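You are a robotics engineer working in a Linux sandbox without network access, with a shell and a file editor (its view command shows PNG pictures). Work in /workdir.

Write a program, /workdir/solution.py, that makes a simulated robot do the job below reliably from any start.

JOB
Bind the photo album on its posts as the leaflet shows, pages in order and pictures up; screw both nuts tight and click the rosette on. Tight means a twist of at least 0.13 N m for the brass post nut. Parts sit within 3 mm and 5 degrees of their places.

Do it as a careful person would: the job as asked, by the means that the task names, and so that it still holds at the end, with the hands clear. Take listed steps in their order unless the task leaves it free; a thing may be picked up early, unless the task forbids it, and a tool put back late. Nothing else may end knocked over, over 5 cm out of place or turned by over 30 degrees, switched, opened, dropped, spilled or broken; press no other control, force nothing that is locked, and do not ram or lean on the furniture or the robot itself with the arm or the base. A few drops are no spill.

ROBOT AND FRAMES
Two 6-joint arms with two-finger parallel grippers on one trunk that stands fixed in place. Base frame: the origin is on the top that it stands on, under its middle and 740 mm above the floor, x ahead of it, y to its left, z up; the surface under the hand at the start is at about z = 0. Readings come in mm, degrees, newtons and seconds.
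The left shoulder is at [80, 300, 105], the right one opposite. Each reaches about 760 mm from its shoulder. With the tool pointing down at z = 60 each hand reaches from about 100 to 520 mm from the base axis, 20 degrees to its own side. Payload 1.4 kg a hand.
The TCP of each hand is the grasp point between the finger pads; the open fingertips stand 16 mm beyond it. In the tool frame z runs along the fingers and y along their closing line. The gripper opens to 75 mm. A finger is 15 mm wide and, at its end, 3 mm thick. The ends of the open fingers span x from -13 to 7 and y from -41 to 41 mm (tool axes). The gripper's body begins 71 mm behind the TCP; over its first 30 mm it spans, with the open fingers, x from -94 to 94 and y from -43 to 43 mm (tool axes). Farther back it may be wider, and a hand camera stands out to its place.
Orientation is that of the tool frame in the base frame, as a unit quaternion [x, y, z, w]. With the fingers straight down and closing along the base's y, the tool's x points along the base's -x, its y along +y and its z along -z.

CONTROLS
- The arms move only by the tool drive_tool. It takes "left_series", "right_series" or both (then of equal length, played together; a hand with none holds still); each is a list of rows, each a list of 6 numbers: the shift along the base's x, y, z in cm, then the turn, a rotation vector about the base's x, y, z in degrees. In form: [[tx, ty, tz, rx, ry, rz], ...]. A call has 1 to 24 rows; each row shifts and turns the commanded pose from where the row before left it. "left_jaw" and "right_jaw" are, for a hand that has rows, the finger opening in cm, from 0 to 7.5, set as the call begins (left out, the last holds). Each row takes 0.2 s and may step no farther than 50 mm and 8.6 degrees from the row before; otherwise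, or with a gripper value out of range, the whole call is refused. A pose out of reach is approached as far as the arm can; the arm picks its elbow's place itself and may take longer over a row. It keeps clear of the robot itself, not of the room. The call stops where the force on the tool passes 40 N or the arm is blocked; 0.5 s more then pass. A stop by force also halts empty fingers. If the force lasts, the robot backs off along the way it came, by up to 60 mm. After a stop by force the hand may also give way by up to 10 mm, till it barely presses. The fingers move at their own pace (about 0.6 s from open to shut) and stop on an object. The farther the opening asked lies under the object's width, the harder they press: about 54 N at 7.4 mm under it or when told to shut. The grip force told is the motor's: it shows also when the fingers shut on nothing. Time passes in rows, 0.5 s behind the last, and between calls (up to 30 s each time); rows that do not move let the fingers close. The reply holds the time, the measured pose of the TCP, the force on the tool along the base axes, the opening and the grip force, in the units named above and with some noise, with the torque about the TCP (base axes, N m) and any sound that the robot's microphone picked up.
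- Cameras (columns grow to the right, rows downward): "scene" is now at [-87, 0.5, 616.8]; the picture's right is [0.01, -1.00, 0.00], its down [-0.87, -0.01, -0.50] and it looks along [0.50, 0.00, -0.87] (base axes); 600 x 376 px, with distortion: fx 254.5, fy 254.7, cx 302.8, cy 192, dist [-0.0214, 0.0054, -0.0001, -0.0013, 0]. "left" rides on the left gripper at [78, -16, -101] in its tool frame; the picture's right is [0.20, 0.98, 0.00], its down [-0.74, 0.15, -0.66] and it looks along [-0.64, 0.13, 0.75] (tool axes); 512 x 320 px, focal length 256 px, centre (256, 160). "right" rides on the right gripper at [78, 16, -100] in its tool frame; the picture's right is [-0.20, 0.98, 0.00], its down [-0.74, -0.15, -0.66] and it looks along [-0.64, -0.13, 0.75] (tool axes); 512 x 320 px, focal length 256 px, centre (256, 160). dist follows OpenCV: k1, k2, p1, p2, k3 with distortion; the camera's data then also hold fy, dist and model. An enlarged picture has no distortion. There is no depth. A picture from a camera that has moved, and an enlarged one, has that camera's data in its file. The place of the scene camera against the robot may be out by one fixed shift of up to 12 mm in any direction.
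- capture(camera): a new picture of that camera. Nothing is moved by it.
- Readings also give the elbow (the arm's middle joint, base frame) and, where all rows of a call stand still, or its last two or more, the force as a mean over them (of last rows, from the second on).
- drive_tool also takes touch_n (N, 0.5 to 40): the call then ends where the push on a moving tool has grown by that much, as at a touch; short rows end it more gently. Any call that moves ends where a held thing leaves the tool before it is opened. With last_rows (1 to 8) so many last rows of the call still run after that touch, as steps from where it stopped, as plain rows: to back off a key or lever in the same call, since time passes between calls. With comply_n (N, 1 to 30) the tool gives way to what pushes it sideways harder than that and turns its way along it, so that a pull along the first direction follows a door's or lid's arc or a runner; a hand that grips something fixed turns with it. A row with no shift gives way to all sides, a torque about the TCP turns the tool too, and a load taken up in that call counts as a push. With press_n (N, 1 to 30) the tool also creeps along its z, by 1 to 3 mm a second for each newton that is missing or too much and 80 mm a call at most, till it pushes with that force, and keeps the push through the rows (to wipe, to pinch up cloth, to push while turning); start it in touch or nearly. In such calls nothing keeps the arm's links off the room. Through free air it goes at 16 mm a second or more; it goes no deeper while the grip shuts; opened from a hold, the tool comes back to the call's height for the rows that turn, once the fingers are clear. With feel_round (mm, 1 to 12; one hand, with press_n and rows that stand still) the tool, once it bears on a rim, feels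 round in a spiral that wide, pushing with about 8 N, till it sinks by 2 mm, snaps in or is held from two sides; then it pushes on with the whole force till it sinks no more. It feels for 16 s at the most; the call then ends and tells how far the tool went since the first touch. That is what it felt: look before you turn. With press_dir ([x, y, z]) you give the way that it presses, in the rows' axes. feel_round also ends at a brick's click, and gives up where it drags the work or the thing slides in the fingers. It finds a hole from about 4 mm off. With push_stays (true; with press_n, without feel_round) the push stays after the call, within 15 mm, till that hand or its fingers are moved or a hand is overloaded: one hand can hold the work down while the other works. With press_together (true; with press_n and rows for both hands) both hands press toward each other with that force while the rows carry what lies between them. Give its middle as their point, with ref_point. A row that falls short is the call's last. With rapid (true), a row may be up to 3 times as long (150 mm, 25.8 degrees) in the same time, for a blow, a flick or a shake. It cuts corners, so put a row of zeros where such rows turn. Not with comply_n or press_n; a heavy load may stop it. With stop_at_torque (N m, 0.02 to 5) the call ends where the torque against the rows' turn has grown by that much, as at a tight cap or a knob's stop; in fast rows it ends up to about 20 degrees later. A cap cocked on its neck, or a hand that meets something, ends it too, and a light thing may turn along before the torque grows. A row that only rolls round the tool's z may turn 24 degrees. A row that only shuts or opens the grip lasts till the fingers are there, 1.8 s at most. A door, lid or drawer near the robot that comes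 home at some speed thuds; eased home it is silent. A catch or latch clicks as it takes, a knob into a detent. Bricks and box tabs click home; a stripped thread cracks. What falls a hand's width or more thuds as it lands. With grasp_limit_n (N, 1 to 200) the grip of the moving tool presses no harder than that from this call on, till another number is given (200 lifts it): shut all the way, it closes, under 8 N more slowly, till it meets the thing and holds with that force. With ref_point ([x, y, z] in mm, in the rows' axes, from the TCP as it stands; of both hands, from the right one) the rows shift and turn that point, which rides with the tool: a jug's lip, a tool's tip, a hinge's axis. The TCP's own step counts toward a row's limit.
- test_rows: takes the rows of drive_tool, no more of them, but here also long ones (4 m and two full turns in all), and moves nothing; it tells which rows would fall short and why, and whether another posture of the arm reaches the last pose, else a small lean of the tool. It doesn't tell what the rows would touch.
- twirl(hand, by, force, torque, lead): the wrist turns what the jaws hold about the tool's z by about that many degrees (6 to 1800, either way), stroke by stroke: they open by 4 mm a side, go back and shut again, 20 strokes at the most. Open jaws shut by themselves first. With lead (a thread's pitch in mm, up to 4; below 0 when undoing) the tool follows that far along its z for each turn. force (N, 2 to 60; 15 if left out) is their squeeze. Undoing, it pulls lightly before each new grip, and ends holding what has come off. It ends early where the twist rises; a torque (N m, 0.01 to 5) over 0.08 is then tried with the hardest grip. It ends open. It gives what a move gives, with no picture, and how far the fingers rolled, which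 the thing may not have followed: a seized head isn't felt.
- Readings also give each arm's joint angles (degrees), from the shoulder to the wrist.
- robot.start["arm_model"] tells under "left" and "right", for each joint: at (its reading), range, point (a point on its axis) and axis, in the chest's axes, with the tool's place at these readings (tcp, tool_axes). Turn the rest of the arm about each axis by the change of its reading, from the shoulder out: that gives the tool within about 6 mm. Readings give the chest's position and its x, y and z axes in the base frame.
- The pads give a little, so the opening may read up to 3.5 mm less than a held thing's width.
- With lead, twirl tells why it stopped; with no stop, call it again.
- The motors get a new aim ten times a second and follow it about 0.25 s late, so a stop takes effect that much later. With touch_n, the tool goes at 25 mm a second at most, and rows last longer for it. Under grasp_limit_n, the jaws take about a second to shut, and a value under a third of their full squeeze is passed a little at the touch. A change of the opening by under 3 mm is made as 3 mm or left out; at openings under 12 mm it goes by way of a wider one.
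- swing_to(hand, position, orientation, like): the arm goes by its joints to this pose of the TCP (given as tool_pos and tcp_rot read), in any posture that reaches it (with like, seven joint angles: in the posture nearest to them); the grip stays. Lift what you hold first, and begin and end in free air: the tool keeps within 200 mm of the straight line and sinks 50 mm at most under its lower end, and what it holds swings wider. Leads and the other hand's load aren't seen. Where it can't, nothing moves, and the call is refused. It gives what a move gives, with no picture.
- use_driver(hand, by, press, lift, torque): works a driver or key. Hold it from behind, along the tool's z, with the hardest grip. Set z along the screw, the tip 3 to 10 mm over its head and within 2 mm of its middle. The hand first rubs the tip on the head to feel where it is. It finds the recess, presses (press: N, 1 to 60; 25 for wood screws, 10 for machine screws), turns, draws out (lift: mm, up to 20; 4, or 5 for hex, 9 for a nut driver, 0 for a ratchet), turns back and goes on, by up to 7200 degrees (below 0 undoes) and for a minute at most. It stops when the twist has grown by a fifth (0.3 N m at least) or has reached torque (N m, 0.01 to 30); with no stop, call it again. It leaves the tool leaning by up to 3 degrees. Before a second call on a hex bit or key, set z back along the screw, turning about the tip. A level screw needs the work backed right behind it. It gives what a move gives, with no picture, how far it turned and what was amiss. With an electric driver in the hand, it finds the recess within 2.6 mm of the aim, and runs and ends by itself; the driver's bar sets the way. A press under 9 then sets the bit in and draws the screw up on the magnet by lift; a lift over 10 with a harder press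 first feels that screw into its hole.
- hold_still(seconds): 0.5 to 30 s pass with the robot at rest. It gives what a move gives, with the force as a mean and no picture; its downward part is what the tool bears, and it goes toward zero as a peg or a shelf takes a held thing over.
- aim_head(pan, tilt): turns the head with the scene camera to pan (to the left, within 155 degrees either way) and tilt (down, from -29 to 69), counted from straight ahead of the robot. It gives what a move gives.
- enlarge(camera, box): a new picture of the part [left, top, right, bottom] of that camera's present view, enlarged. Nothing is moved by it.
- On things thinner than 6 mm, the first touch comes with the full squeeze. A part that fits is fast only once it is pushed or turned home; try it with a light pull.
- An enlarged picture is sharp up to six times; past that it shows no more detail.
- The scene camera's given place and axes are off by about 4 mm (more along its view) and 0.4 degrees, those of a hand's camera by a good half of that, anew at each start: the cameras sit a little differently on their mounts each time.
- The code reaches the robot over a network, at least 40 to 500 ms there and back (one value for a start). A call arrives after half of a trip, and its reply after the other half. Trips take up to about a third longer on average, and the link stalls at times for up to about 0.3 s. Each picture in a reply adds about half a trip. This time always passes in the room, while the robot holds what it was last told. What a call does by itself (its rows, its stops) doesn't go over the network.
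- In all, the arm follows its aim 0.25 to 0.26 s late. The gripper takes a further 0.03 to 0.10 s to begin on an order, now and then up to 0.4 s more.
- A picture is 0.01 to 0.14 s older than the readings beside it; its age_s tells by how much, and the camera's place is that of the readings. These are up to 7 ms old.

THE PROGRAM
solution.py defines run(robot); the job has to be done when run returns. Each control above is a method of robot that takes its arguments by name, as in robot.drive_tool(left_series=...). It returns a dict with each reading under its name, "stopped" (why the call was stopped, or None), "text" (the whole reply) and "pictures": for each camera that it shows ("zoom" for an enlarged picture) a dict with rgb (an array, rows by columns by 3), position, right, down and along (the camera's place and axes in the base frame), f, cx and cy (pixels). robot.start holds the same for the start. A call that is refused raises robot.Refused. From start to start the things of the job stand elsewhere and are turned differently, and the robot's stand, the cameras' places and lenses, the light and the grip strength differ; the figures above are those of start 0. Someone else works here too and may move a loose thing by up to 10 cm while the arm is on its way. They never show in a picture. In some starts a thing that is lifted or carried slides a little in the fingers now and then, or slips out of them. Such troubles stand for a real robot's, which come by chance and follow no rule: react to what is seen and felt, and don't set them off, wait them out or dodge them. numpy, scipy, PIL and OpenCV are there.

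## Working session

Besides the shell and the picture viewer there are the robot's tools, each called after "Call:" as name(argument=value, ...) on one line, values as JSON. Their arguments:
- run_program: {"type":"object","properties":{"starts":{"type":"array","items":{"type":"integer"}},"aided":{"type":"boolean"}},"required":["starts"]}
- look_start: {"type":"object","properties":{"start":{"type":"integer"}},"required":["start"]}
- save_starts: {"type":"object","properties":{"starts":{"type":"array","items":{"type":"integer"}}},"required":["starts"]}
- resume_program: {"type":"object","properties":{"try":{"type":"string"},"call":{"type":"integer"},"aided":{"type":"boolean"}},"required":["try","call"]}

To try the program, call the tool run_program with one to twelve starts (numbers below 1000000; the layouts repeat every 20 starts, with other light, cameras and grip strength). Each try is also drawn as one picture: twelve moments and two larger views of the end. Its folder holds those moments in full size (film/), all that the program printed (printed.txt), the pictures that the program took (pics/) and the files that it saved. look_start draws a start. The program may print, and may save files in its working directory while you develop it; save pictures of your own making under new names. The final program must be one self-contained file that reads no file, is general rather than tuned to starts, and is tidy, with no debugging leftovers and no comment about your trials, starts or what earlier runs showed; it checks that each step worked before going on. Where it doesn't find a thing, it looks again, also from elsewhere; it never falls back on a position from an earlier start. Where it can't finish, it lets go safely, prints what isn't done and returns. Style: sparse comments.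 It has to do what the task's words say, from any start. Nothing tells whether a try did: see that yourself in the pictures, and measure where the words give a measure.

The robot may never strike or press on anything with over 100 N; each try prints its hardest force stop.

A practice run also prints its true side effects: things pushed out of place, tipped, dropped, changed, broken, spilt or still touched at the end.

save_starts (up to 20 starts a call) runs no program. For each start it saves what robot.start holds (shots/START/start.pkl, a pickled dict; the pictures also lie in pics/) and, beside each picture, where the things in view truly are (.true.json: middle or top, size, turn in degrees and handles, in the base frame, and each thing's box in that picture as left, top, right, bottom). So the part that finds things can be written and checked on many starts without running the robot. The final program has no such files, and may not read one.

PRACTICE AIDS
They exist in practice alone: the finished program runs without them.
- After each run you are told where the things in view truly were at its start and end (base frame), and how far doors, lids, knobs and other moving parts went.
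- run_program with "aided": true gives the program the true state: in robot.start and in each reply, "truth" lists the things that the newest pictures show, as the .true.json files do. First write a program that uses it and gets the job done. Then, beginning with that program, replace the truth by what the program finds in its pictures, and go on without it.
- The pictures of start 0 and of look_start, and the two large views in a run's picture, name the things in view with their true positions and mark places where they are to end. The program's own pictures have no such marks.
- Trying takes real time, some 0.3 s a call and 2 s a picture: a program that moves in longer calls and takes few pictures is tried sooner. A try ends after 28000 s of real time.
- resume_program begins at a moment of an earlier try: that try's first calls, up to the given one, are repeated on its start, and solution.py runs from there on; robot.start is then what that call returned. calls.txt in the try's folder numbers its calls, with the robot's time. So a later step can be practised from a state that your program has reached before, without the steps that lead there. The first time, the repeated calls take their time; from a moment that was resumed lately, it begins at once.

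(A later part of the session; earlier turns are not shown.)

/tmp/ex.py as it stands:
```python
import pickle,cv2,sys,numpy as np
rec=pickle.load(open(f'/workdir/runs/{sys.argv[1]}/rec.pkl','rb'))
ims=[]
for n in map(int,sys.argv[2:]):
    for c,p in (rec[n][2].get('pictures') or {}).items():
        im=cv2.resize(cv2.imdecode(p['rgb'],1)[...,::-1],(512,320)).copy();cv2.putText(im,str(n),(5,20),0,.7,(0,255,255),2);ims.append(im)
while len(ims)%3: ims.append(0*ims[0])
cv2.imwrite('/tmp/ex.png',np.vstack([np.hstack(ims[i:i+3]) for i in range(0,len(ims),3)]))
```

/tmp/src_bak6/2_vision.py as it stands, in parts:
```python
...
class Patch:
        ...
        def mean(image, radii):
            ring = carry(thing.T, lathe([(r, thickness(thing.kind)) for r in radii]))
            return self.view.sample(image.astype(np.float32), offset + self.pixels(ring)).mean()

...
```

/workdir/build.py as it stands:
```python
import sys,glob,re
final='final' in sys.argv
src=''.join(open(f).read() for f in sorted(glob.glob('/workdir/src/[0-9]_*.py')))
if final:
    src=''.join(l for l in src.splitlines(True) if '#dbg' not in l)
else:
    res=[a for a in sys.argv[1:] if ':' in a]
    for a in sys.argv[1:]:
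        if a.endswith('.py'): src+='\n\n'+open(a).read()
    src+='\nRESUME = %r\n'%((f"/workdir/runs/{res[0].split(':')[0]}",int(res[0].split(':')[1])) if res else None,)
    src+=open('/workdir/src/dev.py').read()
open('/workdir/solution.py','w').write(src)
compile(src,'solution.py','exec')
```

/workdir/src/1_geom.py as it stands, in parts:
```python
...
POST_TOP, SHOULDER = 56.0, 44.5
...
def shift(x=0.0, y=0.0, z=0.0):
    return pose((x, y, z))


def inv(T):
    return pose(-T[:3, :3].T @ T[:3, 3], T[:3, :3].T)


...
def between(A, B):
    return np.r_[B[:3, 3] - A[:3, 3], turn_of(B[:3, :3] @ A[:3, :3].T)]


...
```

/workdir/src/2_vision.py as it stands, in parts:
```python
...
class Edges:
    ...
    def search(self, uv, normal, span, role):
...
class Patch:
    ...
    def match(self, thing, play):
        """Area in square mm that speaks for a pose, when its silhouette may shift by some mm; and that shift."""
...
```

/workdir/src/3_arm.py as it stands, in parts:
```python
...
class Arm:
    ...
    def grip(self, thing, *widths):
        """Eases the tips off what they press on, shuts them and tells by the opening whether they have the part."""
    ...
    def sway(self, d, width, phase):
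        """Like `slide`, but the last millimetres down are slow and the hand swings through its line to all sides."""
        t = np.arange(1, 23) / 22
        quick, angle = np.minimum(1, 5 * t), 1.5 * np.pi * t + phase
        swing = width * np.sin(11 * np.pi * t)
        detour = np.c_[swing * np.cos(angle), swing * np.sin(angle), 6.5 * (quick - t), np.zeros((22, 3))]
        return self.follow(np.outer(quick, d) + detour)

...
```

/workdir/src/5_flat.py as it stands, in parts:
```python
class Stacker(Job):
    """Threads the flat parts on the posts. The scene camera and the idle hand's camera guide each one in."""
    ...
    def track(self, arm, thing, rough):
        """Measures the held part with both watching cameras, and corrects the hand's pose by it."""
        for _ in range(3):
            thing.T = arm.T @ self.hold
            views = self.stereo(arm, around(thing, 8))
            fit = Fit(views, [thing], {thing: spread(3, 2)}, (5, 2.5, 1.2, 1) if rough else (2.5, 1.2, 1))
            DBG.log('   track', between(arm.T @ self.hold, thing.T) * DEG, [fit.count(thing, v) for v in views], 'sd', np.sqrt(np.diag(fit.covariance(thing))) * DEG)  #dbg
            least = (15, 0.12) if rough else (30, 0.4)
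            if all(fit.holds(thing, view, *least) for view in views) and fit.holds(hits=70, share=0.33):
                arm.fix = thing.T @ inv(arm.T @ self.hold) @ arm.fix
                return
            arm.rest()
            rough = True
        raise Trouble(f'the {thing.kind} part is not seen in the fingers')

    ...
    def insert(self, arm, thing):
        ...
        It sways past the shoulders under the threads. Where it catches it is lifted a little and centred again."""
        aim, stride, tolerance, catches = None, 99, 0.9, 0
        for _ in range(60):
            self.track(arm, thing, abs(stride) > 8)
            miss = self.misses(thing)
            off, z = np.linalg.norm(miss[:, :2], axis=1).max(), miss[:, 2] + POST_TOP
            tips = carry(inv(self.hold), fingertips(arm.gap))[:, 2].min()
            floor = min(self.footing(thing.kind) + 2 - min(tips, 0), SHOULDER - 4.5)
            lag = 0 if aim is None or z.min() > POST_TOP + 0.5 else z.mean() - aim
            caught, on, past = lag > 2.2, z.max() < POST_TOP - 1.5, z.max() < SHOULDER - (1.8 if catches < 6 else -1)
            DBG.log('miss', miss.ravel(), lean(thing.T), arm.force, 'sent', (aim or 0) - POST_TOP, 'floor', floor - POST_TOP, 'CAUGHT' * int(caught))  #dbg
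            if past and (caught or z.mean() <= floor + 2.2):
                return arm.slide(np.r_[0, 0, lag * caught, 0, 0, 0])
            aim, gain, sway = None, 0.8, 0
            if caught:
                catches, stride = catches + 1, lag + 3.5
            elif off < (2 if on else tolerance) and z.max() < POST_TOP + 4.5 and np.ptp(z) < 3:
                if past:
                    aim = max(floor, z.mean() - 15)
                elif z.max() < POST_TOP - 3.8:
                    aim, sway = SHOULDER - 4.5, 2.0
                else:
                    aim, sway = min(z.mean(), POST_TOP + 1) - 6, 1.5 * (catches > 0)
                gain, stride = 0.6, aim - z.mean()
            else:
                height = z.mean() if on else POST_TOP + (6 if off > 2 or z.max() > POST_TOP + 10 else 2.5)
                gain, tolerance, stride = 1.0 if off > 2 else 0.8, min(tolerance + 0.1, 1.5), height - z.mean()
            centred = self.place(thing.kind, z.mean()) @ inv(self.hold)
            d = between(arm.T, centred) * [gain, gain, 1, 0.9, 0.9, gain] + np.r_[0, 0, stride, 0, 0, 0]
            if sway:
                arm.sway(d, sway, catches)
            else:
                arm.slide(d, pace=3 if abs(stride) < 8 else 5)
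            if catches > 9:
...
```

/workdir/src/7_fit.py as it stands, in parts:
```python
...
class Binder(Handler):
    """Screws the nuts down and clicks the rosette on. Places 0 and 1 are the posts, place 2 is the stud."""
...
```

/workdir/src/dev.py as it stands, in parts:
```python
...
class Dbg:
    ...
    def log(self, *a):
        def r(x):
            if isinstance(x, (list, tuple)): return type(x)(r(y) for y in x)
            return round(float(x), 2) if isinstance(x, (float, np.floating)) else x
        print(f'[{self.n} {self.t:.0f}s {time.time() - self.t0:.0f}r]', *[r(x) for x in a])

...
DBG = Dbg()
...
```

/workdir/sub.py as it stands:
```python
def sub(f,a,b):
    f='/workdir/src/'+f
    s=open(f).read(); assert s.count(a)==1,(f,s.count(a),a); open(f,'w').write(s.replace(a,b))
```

```bash
cd /workdir && cp -r src /tmp/src_bak15; python3 - <<'E'
import re,glob,numpy as np,collections
for tag in ('065','066','072'):
    H=[];W=[];C=[];CR=[];weak=[]
    for f in sorted(glob.glob(f'runs/{tag}_*/log.txt')):
        L=open(f).read().splitlines(); c=cr=0
        for j,l in enumerate(L):
            m=re.search(r'grips (\w+)',l)
            if m: kind=m[1]
            m=re.search(r'   track \[(.*?)\] \[\((\d+), ([\d.]+)\), \((\d+), ([\d.]+)\)\]',l)
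            if m:
                H.append(float(m[3]));W.append(float(m[5]))
                if min(H[-1],W[-1])<0.4: weak.append((f[14:17],l.split()[0][1:],kind,H[-1],W[-1]))
            c+=' miss ' in l and 'CAUGHT' in l; cr+=' lag ' in l and 'CAUGHT' in l
        C.append(c);CR.append(cr)
    print(tag,len(H),'head',np.percentile(H,[1,5,50]),'watch',np.percentile(W,[1,5,50]),'catches',C,'round',CR,len(weak))
print(weak)
E
grep -h "^Trouble\|^While" runs/072_*/log.txt | sort | uniq -c; grep -l "^Trouble" runs/072_*/log.txt; grep -c "tamp" runs/072_*/log.txt | tr '\n' ' '; grep -h "reply" runs/072_*/log.txt | cut -c1-150 | grep -v snap | head
```

```text
065 1237 head [0.4636 0.73   0.93  ] watch [0.3836 0.75   0.91  ] catches [8, 24, 9, 6, 7, 8, 7, 6, 10, 1, 7, 4] round [5, 1, 1, 1, 3, 0, 4, 4, 0, 0, 0, 1] 19
066 1225 head [0.5424 0.72   0.93  ] watch [0.42 0.76 0.9 ] catches [9, 11, 11, 8, 15, 15, 7, 3, 5, 11, 15, 12] round [0, 3, 1, 0, 0, 1, 0, 0, 0, 3, 1, 2] 13
072 1204 head [0.57 0.72 0.93] watch [0.3703 0.75   0.91  ] catches [10, 8, 8, 8, 8, 16, 9, 8, 12, 12, 3, 10] round [0, 1, 1, 1, 0, 0, 0, 1, 1, 1, 0, 0] 22
[('280', '210', 'spacer', 0.95, 0.34), ('280', '213', 'spacer', 0.95, 0.38), ('280', '219', 'spacer', 0.97, 0.39), ('280', '222', 'spacer', 0.98, 0.38), ('280', '225', 'spacer', 0.95, 0.36), ('283', '126', 'spacer', 0.97, 0.39), ('289', '403', 'green', 0.31, 0.9), ('291', '115', 'spacer', 0.93, 0.36), ('294', '145', 'spacer', 0.11, 0.17), ('294', '148', 'spacer', 0.6, 0.3), ('294', '151', 'spacer', 0.57, 0.3), ('294', '154', 'spacer', 0.59, 0.3), ('294', '157', 'spacer', 0.4, 0.38), ('294', '160', 'spacer', 0.41, 0.29), ('294', '163', 'spacer', 0.31, 0.3), ('294', '166', 'spacer', 0.49, 0.37), ('296', '120', 'spacer', 0.96, 0.35), ('296', '228', 'spacer',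 0.96, 0.39), ('296', '231', 'spacer', 0.96, 0.36), ('296', '343', 'spacer', 0.96, 0.35), ('296', '346', 'spacer', 0.97, 0.38), ('350', '480', 'orange', 0.35, 0.85)]
runs/072_start270/log.txt:0 runs/072_start280/log.txt:0 runs/072_start283/log.txt:0 runs/072_start286/log.txt:0 runs/072_start288/log.txt:0 runs/072_start289/log.txt:0 runs/072_start291/log.txt:0 runs/072_start293/log.txt:0 runs/072_start294/log.txt:0 runs/072_start296/log.txt:0 runs/072_start299/log.txt:0 runs/072_start350/log.txt:0 [187 272s 305r]    reply left None {'left hand out of reach, approached as far as the arm can': 'row 12 (row 12: joint 4, 6 at its end (1 is at the sh
[637 920s 1401r]    reply left stopped in row 6 (left hand): the force on the tool changed by as much as was asked; the commanded pose now lies on the
[681 817s 1255r]    reply left None {'left hand out of reach, approached as far as the arm can': 'row 12 (row 12: the arm would meet the other arm; sh
[686 829s 1283r]    reply left None {'left hand out of reach, approached as far as the arm can': 'row 13 (row 13: the arm would meet the other arm; sh
[690 838s 1304r]    reply left None {'left hand out of reach, approached as far as the arm can': 'row 13 (row 13: the arm would meet the other arm; sh
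[695 848s 1329r]    reply left None {'left hand out of reach, approached as far as the arm can': 'row 13 (row 13: the arm would meet the other arm; sh
[699 857s 1349r]    reply left None {'left hand out of reach, approached as far as the arm can': 'row 13 (row 13: the arm would meet the other arm; sh
[704 868s 1369r]    reply left None {'left hand out of reach, approached as far as the arm can': 'row 13 (row 13: the arm would meet the other arm; sh
[710 880s 1392r]    reply left None {'left hand out of reach, approached as far as the arm can': 'row 13 (row 13: the arm would meet the other arm; sh
[715 893s 1416r]    reply left None {'left hand out of reach, approached as far as the arm can': 'row 13 (row 13: the arm would meet the other arm; sh
```

```bash
cd /workdir && grep -c "meet the other arm" runs/072_*/log.txt runs/066_*/log.txt runs/071_*/log.txt | grep -v ":0" | tr '\n' ' '; echo; awk -F'[][ ]' '$2>=120 && $2<=185' runs/072_start294/log.txt | cut -c1-170 | grep -v "cam \|hanging\|shows" | sed 's/ sd .*//' | tail -36; python3 /tmp/ex.py 072_start294 141 142 144 145 150 151
```

```text
runs/072_start289/log.txt:12 runs/072_start294/log.txt:1 runs/072_start299/log.txt:4 
[124 184s 195r]    track [ 0.05 -0.45  0.14 -3.63  0.35 -0.18] [(102, 0.89), (112, 0.92)]
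[124 184s 195r] miss [  0.71  -0.48 -11.17   0.84  -0.71 -17.92] 3.88 [ 1.8 -1.2  4.9] sent -16.0 floor -37.45 
[127 187s 200r]    track [ 0.14 -0.19  0.33 -1.13  0.36  0.02] [(109, 0.91), (114, 0.9)]
[127 187s 200r] miss [  0.53  -0.78 -10.96   0.68  -0.82 -13.81] 1.69 [-1.3  2.3  4.2] sent -56.0 floor -37.45 
[130 193s 214r]    track [-0.3  -0.35 -0.91 -4.88  0.19 -0.17] [(98, 0.82), (119, 0.92)]
[130 193s 214r] miss [  0.69  -0.37 -11.18   0.39  -0.72 -19.52] 4.82 [0.  0.5 6.8] sent -16.0 floor -37.45 
[133 196s 220r]    track [ 0.29 -0.2  -0.37 -4.15  0.01  0.16] [(89, 0.82), (110, 0.89)]
[133 196s 220r] miss [  0.7   -0.3  -11.12   1.17  -0.65 -19.45] 4.79 [-2.1  1.5  5.1] sent -56.0 floor -37.45 
[136 198s 227r]    track [ 0.55 -0.58  0.06 -3.07 -0.18 -0.08] [(89, 0.78), (103, 0.84)]
[136 198s 227r] miss [  0.71  -0.22 -11.08   1.2   -0.41 -17.19] 3.51 [-2.6  1.4  6.2] sent -56.0 floor -37.45 
[139 201s 233r]    track [-0.12 -0.89  0.02 -2.38  0.16  0.08] [(88, 0.75), (81, 0.65)]
[139 201s 233r] miss [  0.5   -0.22 -10.93   1.12  -0.33 -15.62] 2.71 [-2.8  1.7  6.4] sent -56.0 floor -37.45 
[142 203s 239r]    track [-0.07 -1.    0.26 -1.52 -0.57 -0.07] [(90, 0.75), (59, 0.46)]
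[142 203s 239r] miss [  0.48  -0.14 -10.81   0.86  -0.16 -12.96] 1.41 [-3.3  0.6  8.6] sent -56.0 floor -37.45 
[145 210s 253r]    track [ 0.47  0.96 -2.26 -0.06  0.1   1.36] [(14, 0.11), (23, 0.17)]
[148 212s 258r]    track [ 1.86  1.84 -5.48 -2.73  0.01  1.95] [(71, 0.6), (43, 0.3)]
[148 212s 258r] miss [  3.36  -0.44 -20.24  -0.04  -0.61 -24.98] 2.74 [-1.6 -0.2  0.8] sent -16.0 floor -37.45 
[151 214s 263r]    track [ 0.03  2.34  0.   -2.1   0.26 -0.82] [(65, 0.57), (35, 0.3)]
[154 217s 268r]    track [-0.11  2.37 -0.35 -1.85  0.23 -0.95] [(70, 0.59), (36, 0.3)]
[154 217s 268r] miss [  0.07  -0.74 -20.91   0.87  -0.86 -25.75] 2.78 [-1.9  2.8  0.4] sent -56.0 floor -37.45 
[157 219s 272r]    track [ 0.    0.83 -1.21  1.21  0.16 -0.1 ] [(50, 0.4), (48, 0.38)]
[160 222s 276r]    track [-0.9   0.6  -0.16  0.68  0.21 -0.55] [(52, 0.41), (36, 0.29)]
[160 222s 276r] miss [ -1.43   0.07 -24.58   0.48   0.05 -24.24] 0.51 [-2.5  2.3 -0.4] sent -56.0 floor -37.45 
[161 224s 277r]    reply left None {'left hand out of reach, approached as far as the arm can': 'row 2 (row 2: the arm would meet the other arm; short by 4.0 mm and 0.0 d
[163 224s 280r]    track [ 0.    0.49 -0.85  1.61 -0.37  0.11] [(40, 0.31), (37, 0.3)]
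[166 226s 285r]    track [ 0.07  0.34  0.92 -0.47  0.05  0.28] [(58, 0.49), (44, 0.37)]
[166 226s 285r] miss [ -1.75   0.   -24.78  -0.2   -0.01 -24.98] 0.84 [0.4 1.8 0.5] sent -37.45 floor -37.45 CAUGHT
[172 234s 291r] SAVED 172
[172 234s 292r] grips yellow right -4.53 [-0.   -9.29 12.21] -90.0 28.0 75
[175 239s 294r] locate left 0 (556, 0.76)
[177 242s 296r] locate right 0 (227, 0.51)
[177 242s 296r] refind yellow [ 0.21 -2.39  2.07 -0.08 -0.05  0.05] (134, 0.86) [1.0]
[179 244s 297r] locate right 0 (175, 0.5)
[179 244s 297r] refind yellow [ 0.37  0.31 -0.02 -0.38  0.03 -0.05] (225, 0.89) [1.0, 1.0]
[183 250s 300r] at grip [ 0.24 -0.53 -1.33  0.    0.06 -0.19] [-5.1 -1.5 -0.6]
[184 253s 301r] gripped yellow 55.2 [4.4 1.5 0. ]
```

View /tmp/ex.png

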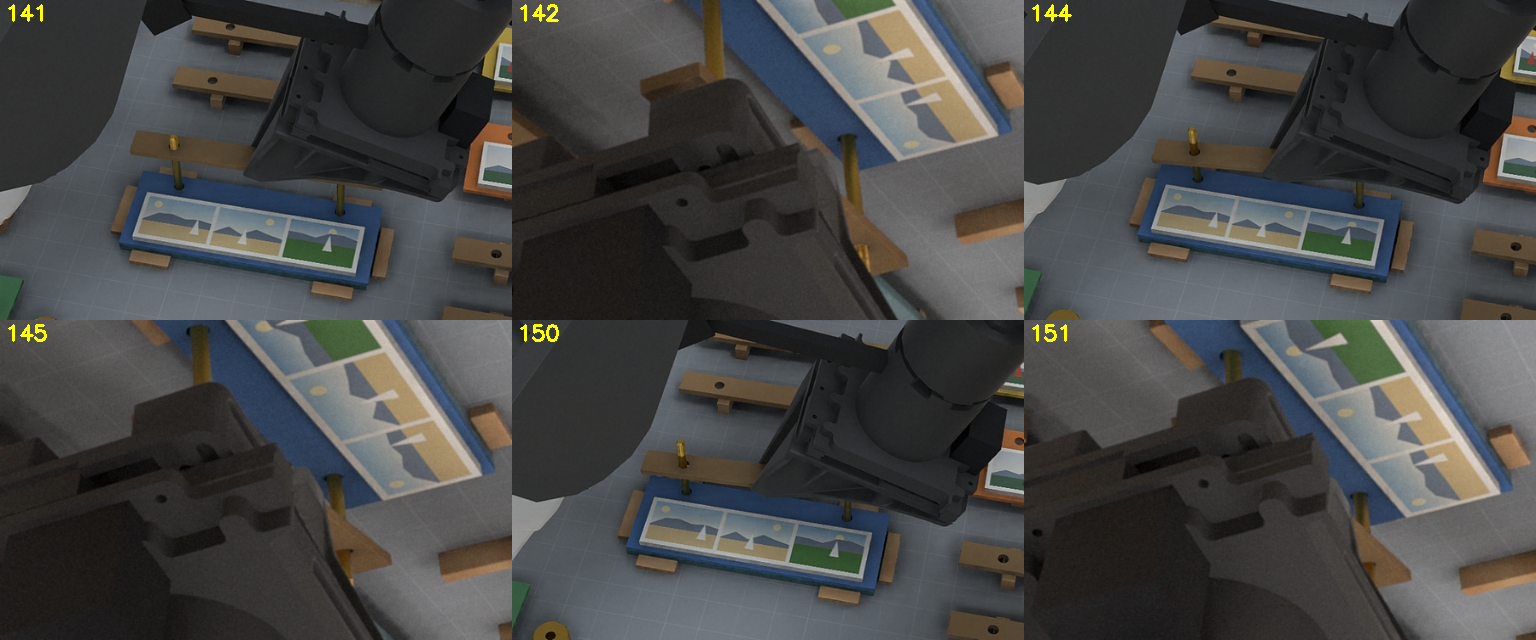

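```bash
cd /workdir && python3 - <<'E'
import re,glob,numpy as np
tot=0;P=[]
for f in sorted(glob.glob('runs/06[56]_*/log.txt')+glob.glob('runs/07[12]_*/log.txt')):
    ev=[]
    for l in open(f):
        m=re.search(r'grips (\w+)',l)
        if m: kind=m[1]
        m=re.match(r'\[(\d+) .*?\] miss \[(.*?)\] ([\d.]+) \[(.*?)\] sent (\S+)',l)
        if m:
            v=np.array(m[2].split(),float); z=v[[2,5]]; sent=float(m[5])
            if sent>-55 and 'CAUGHT' not in l: P.append((np.ptp(z),z.mean()-sent,z.max()))
            if z.max()<0.5 and np.ptp(z)>=3: ev.append((int(m[1]),kind[:2],round(z.max()),round(z.min()),'C'*('CAUGHT' in l)))
    if ev: print(f[5:17],str(ev).replace("'",'').replace(', )',')')[:200])
P=np.array(P);print(len(P),np.percentile(P[:,0],[50,90,97]),np.percentile(P[:,1],[10,50,90]))
new=P[:,1]+np.maximum(0,P[:,0]/2-1)>2.2
print(new.sum(),P[new].round(1).tolist())
E
```

```text
065_start222 [(224, sp, 0, -4)]
065_start223 [(189, ye, -14, -19), (289, pi, -11, -17), (292, pi, -11, -17), (295, pi, -11, -16), (298, pi, -11, -16), (301, pi, -11, -16), (304, pi, -14, -18), (543, sp, -11, -17), (546, sp, -11, -16)]
065_start225 [(86, bl, -11, -19), (89, bl, -11, -19), (92, bl, -11, -19), (95, bl, -11, -18), (98, bl, -11, -18), (101, bl, -11, -17), (104, bl, -11, -17), (194, ye, 0, -5, C)]
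065_start228 [(251, sp, -13, -19), (347, sp, -12, -18), (350, sp, -12, -19), (353, sp, -15, -19)]
065_start229 [(485, or, -12, -16), (488, or, -12, -17), (491, or, -12, -17), (494, or, -12, -17), (497, or, -12, -16), (500, or, -13, -18)]
065_start230 [(153, sp, -12, -18), (156, sp, -12, -16)]
065_start233 [(87, bl, -11, -19), (90, bl, -11, -19), (93, bl, -11, -19), (96, bl, -11, -19), (520, sp, -11, -17), (526, sp, -11, -18), (529, sp, -11, -17)]
065_start235 [(417, gr, -12, -16, C), (552, sp, -11, -18), (555, sp, -11, -16), (558, sp, -11, -16)]
066_start224 [(76, bl, 0, -4, C)]
066_start231 [(213, sp, 0, -4), (280, pi, -12, -18), (364, gr, 0, -10)]
066_start232 [(169, sp, -11, -15, C)]
066_start234 [(180, ye, -11, -19), (186, ye, -13, -22), (272, pi, -13, -23), (543, co, -11, -15, C)]
066_start236 [(265, pi, -11, -16, C), (402, sp, -12, -18), (405, sp, -12, -16), (408, sp, -12, -15), (414, sp, -14, -23), (499, sp, -11, -16, C)]
066_start238 [(347, sp, -13, -18)]
066_start239 [(286, pi, -11, -19), (289, pi, -12, -21)]
066_start240 [(564, co, -8, -12)]
066_start244 [(343, pi, -11, -19), (596, sp, -12, -17), (599, sp, -12, -17), (605, sp, -12, -19), (608, sp, -12, -19)]
066_start250 [(390, gr, -5, -9), (396, gr, -10, -16, C)]
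066_start251 [(474, sp, -13, -17), (477, sp, -12, -17), (589, sp, -12, -18), (669, co, -12, -15, C)]
071_start290 [(168, sp, -11, -16, C), (232, ye, -17, -21), (417, gr, -11, -17), (420, gr, -11, -16), (423, gr, -11, -15), (426, gr, -11, -15), (429, gr, -11, -16), (432, gr, -11, -15), (435, gr, -11, -15), (438, g
071_start310 [(181, sp, -10, -15, C)]
071_start330 [(281, sp, -11, -15, C), (329, pi, -14, -17), (434, gr, -11, -19), (437, gr, -11, -18), (440, gr, -12, -19)]
072_start270 [(157, sp, -11, -16, C), (261, sp, -13, -18), (444, sp, -12, -17), (534, sp, -15, -18)]
072_start280 [(394, gr, -11, -15, C)]
072_start286 [(141, sp, -16, -20)]
072_start288 [(131, sp, -11, -20), (134, sp, -15, -19), (327, sp, -12, -21), (428, sp, -10, -18), (431, sp, -10, -17), (434, sp, -10, -18), (437, sp, -12, -21)]
072_start289 [(248, sp, -12, -17), (379, gr, -11, -16, C), (385, gr, -11, -18), (388, gr, -11, -16), (391, gr, -11, -16), (394, gr, -11, -15), (397, gr, -11, -15), (400, gr, -11, -16), (406, gr, -12, -16)]
072_start291 [(546, sp, -12, -18), (549, sp, -11, -18), (552, sp, -11, -18), (555, sp, -11, -17)]
072_start293 [(90, bl, -12, -16), (361, gr, 0, -4, C)]
072_start294 [(124, sp, -11, -18), (130, sp, -11, -20), (133, sp, -11, -19), (136, sp, -11, -17), (139, sp, -11, -16), (148, sp, -20, -25), (154, sp, -21, -26), (291, pi, -11, -19), (335, sp, -11, -17), (338, sp, 
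072_start296 [(433, gr, -11, -18), (436, gr, -11, -17), (439, gr, -11, -17), (442, gr, -11, -16), (445, gr, -11, -16), (592, sp, -11, -18), (595, sp, -11, -16), (598, sp, -11, -15)]
072_start299 [(128, sp, -11, -21), (231, sp, -13, -20), (234, sp, -14, -19), (319, sp, -8, -12), (365, gr, -11, -16, C), (371, gr, -12, -18), (374, gr, -11, -19), (377, gr, -11, -19), (380, gr, -15, -21), (516, sp
072_start350 [(243, sp, -15, -18), (431, sp, -12, -17), (434, sp, -12, -17), (516, sp, -13, -17)]
1307 [0.25   0.83   5.6928] [-1.465  0.23   1.509]
42 [[5.3, 2.1, -11.2], [5.9, 1.7, -11.4], [8.0, 1.4, -10.6], [5.9, 0.8, -12.2], [4.0, 1.8, -12.2], [5.5, 1.2, -12.0], [8.2, 1.3, -10.6], [6.2, 1.7, -11.2], [6.6, 1.3, -11.4], [7.0, 1.1, -11.4], [6.0, 1.3, -11.7], [9.6, -0.2, -0.3], [7.8, 1.3, -10.8], [6.0, 1.3, -11.7], [7.2, 1.1, -11.3], [8.0, 1.0, -11.0], [5.7, 1.6, -11.5], [6.6, 0.3, -12.4], [4.3, 1.3, -12.5], [5.7, 1.2, -11.9], [6.3, 1.9, -10.9], [7.4, 1.1, -11.2], [5.9, 0.5, -12.6], [4.3, 1.4, -12.5], [8.3, 0.6, -11.2], [9.2, -0.8, -12.2], [7.6, 2.2, -10.0], [5.2, 1.6, -11.8], [7.0, 1.6, -10.9], [6.4, 1.0, -11.8], [4.3, 2.1, -11.7], [6.8, 1.5, -11.2], [8.3, 0.7, -11.2], [8.6, 0.8, -10.8], [6.0, 2.0, -11.0], [6.6, 1.8, -10.9], [7.0, 1.7, -10.8], [9.8, 0.1, -11.0], [5.9, 1.3, -11.8], [7.2, 1.2, -11.2], [5.7, 1.4, -11.8], [4.8, 0.9, -12.7]]
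```

```bash
cd /workdir && python3 - <<'E'
from sub import sub
sub('5_flat.py','''        """Measures the held part with both watching cameras, and corrects the hand's pose by it."""''',
'''        """Measures the held part with both watching cameras. A shift is put down to the arm, a turn to the grip."""''')
sub('5_flat.py','''                arm.fix = thing.T @ inv(arm.T @ self.hold) @ arm.fix
                return
''','''                arm.fix = shift(*between(arm.T @ self.hold, thing.T)[:3]) @ arm.fix
                self.hold = inv(arm.T) @ thing.T
                return
''')
sub('5_flat.py','''z.min() > POST_TOP + 0.5 else z.mean() - aim''','''z.min() > POST_TOP + 0.5 else max(z.mean(), z.max() - 1) - aim''')
sub('5_flat.py','''height = z.mean() if on else''','''height = z.max() if on else''')
sub('3_arm.py','''        detour = np.c_[swing * np.cos(angle), swing * np.sin(angle), 6.5 * (quick - t), np.zeros((22, 3))]
''','''        yaw = TWIST[0] * width * np.sin(8 * np.pi * t) / 100
        detour = np.c_[swing * np.cos(angle), swing * np.sin(angle), 6.5 * (quick - t), 0 * t, 0 * t, yaw]
''')
E
cat > /tmp/ab.py <<'E'
TWIST = [0.0]
_insert = Stacker.insert
def insert_ab(self, arm, thing):
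    TWIST[0] = (len(self.stack) // 2 + int(abs(self.robot.start['left_tool_pos'][0]) * 10)) % 2 * 1.0
    DBG.log('TWIST', TWIST[0])
    _insert(self, arm, thing)
Stacker.insert = insert_ab
def stop(self, *a): pass
Binder.fit_nut = Binder.click_on = stop
E
python3 build.py /tmp/ab.py
cat > /tmp/att.py <<'E'
import re,glob,sys,numpy as np,collections
for tag in sys.argv[1:]:
    A=collections.defaultdict(collections.Counter);N=collections.defaultdict(list)
    for f in sorted(glob.glob(f'runs/{tag}_*/log.txt')):
        tw='-';n=0;tries=0
        for l in list(open(f))+['grips x']:
            m=re.search(r'TWIST (\S+)',l)
            if m: tw=m[1]
            m=re.search(r'grips (\w+)',l)
            if m:
                if n: N[tw].append((n,tries))
                kind=m[1];n=tries=0
            m=re.match(r'\[(\d+) .*?\] miss \[(.*?)\] ([\d.]+) \[(.*?)\] sent (\S+)',l)
            if m:
                n+=1;v=np.array(m[2].split(),float); z=v[[2,5]]; sent=float(m[5])
                if sent==-16:
                    tries+=1
                    A[tw]['past' if z.max()<-13.3 else 'one' if np.ptp(z)>3 else 'both']+=1
                elif -8<sent: A[tw]['tip '+('caught' if 'CAUGHT' in l else 'ok')]+=1
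    for tw in A:
        a=np.array(N[tw]); print(tag,tw,dict(sorted(A[tw].items())),'parts',len(a),'steps mean',a[:,0].mean().round(2),'p90/max',np.percentile(a[:,0],90),a[:,0].max(),'tries',np.bincount(a[:,1]))
E
python3 /tmp/att.py 065 066 072
```

```text
065 - {'both': 74, 'one': 11, 'past': 123, 'tip caught': 13, 'tip ok': 132} parts 132 steps mean 9.31 p90/max 14.0 21 tries [ 0 83 36  6  4  1  0  2]
066 - {'both': 86, 'one': 17, 'past': 122, 'tip caught': 17, 'tip ok': 134} parts 132 steps mean 9.23 p90/max 13.0 22 tries [ 0 74 42 10  1  1  1  2  1]
072 - {'both': 83, 'one': 26, 'past': 112, 'tip caught': 10, 'tip ok': 132} parts 132 steps mean 9.05 p90/max 13.0 20 tries [ 0 75 42  9  2  0  1  3]
```

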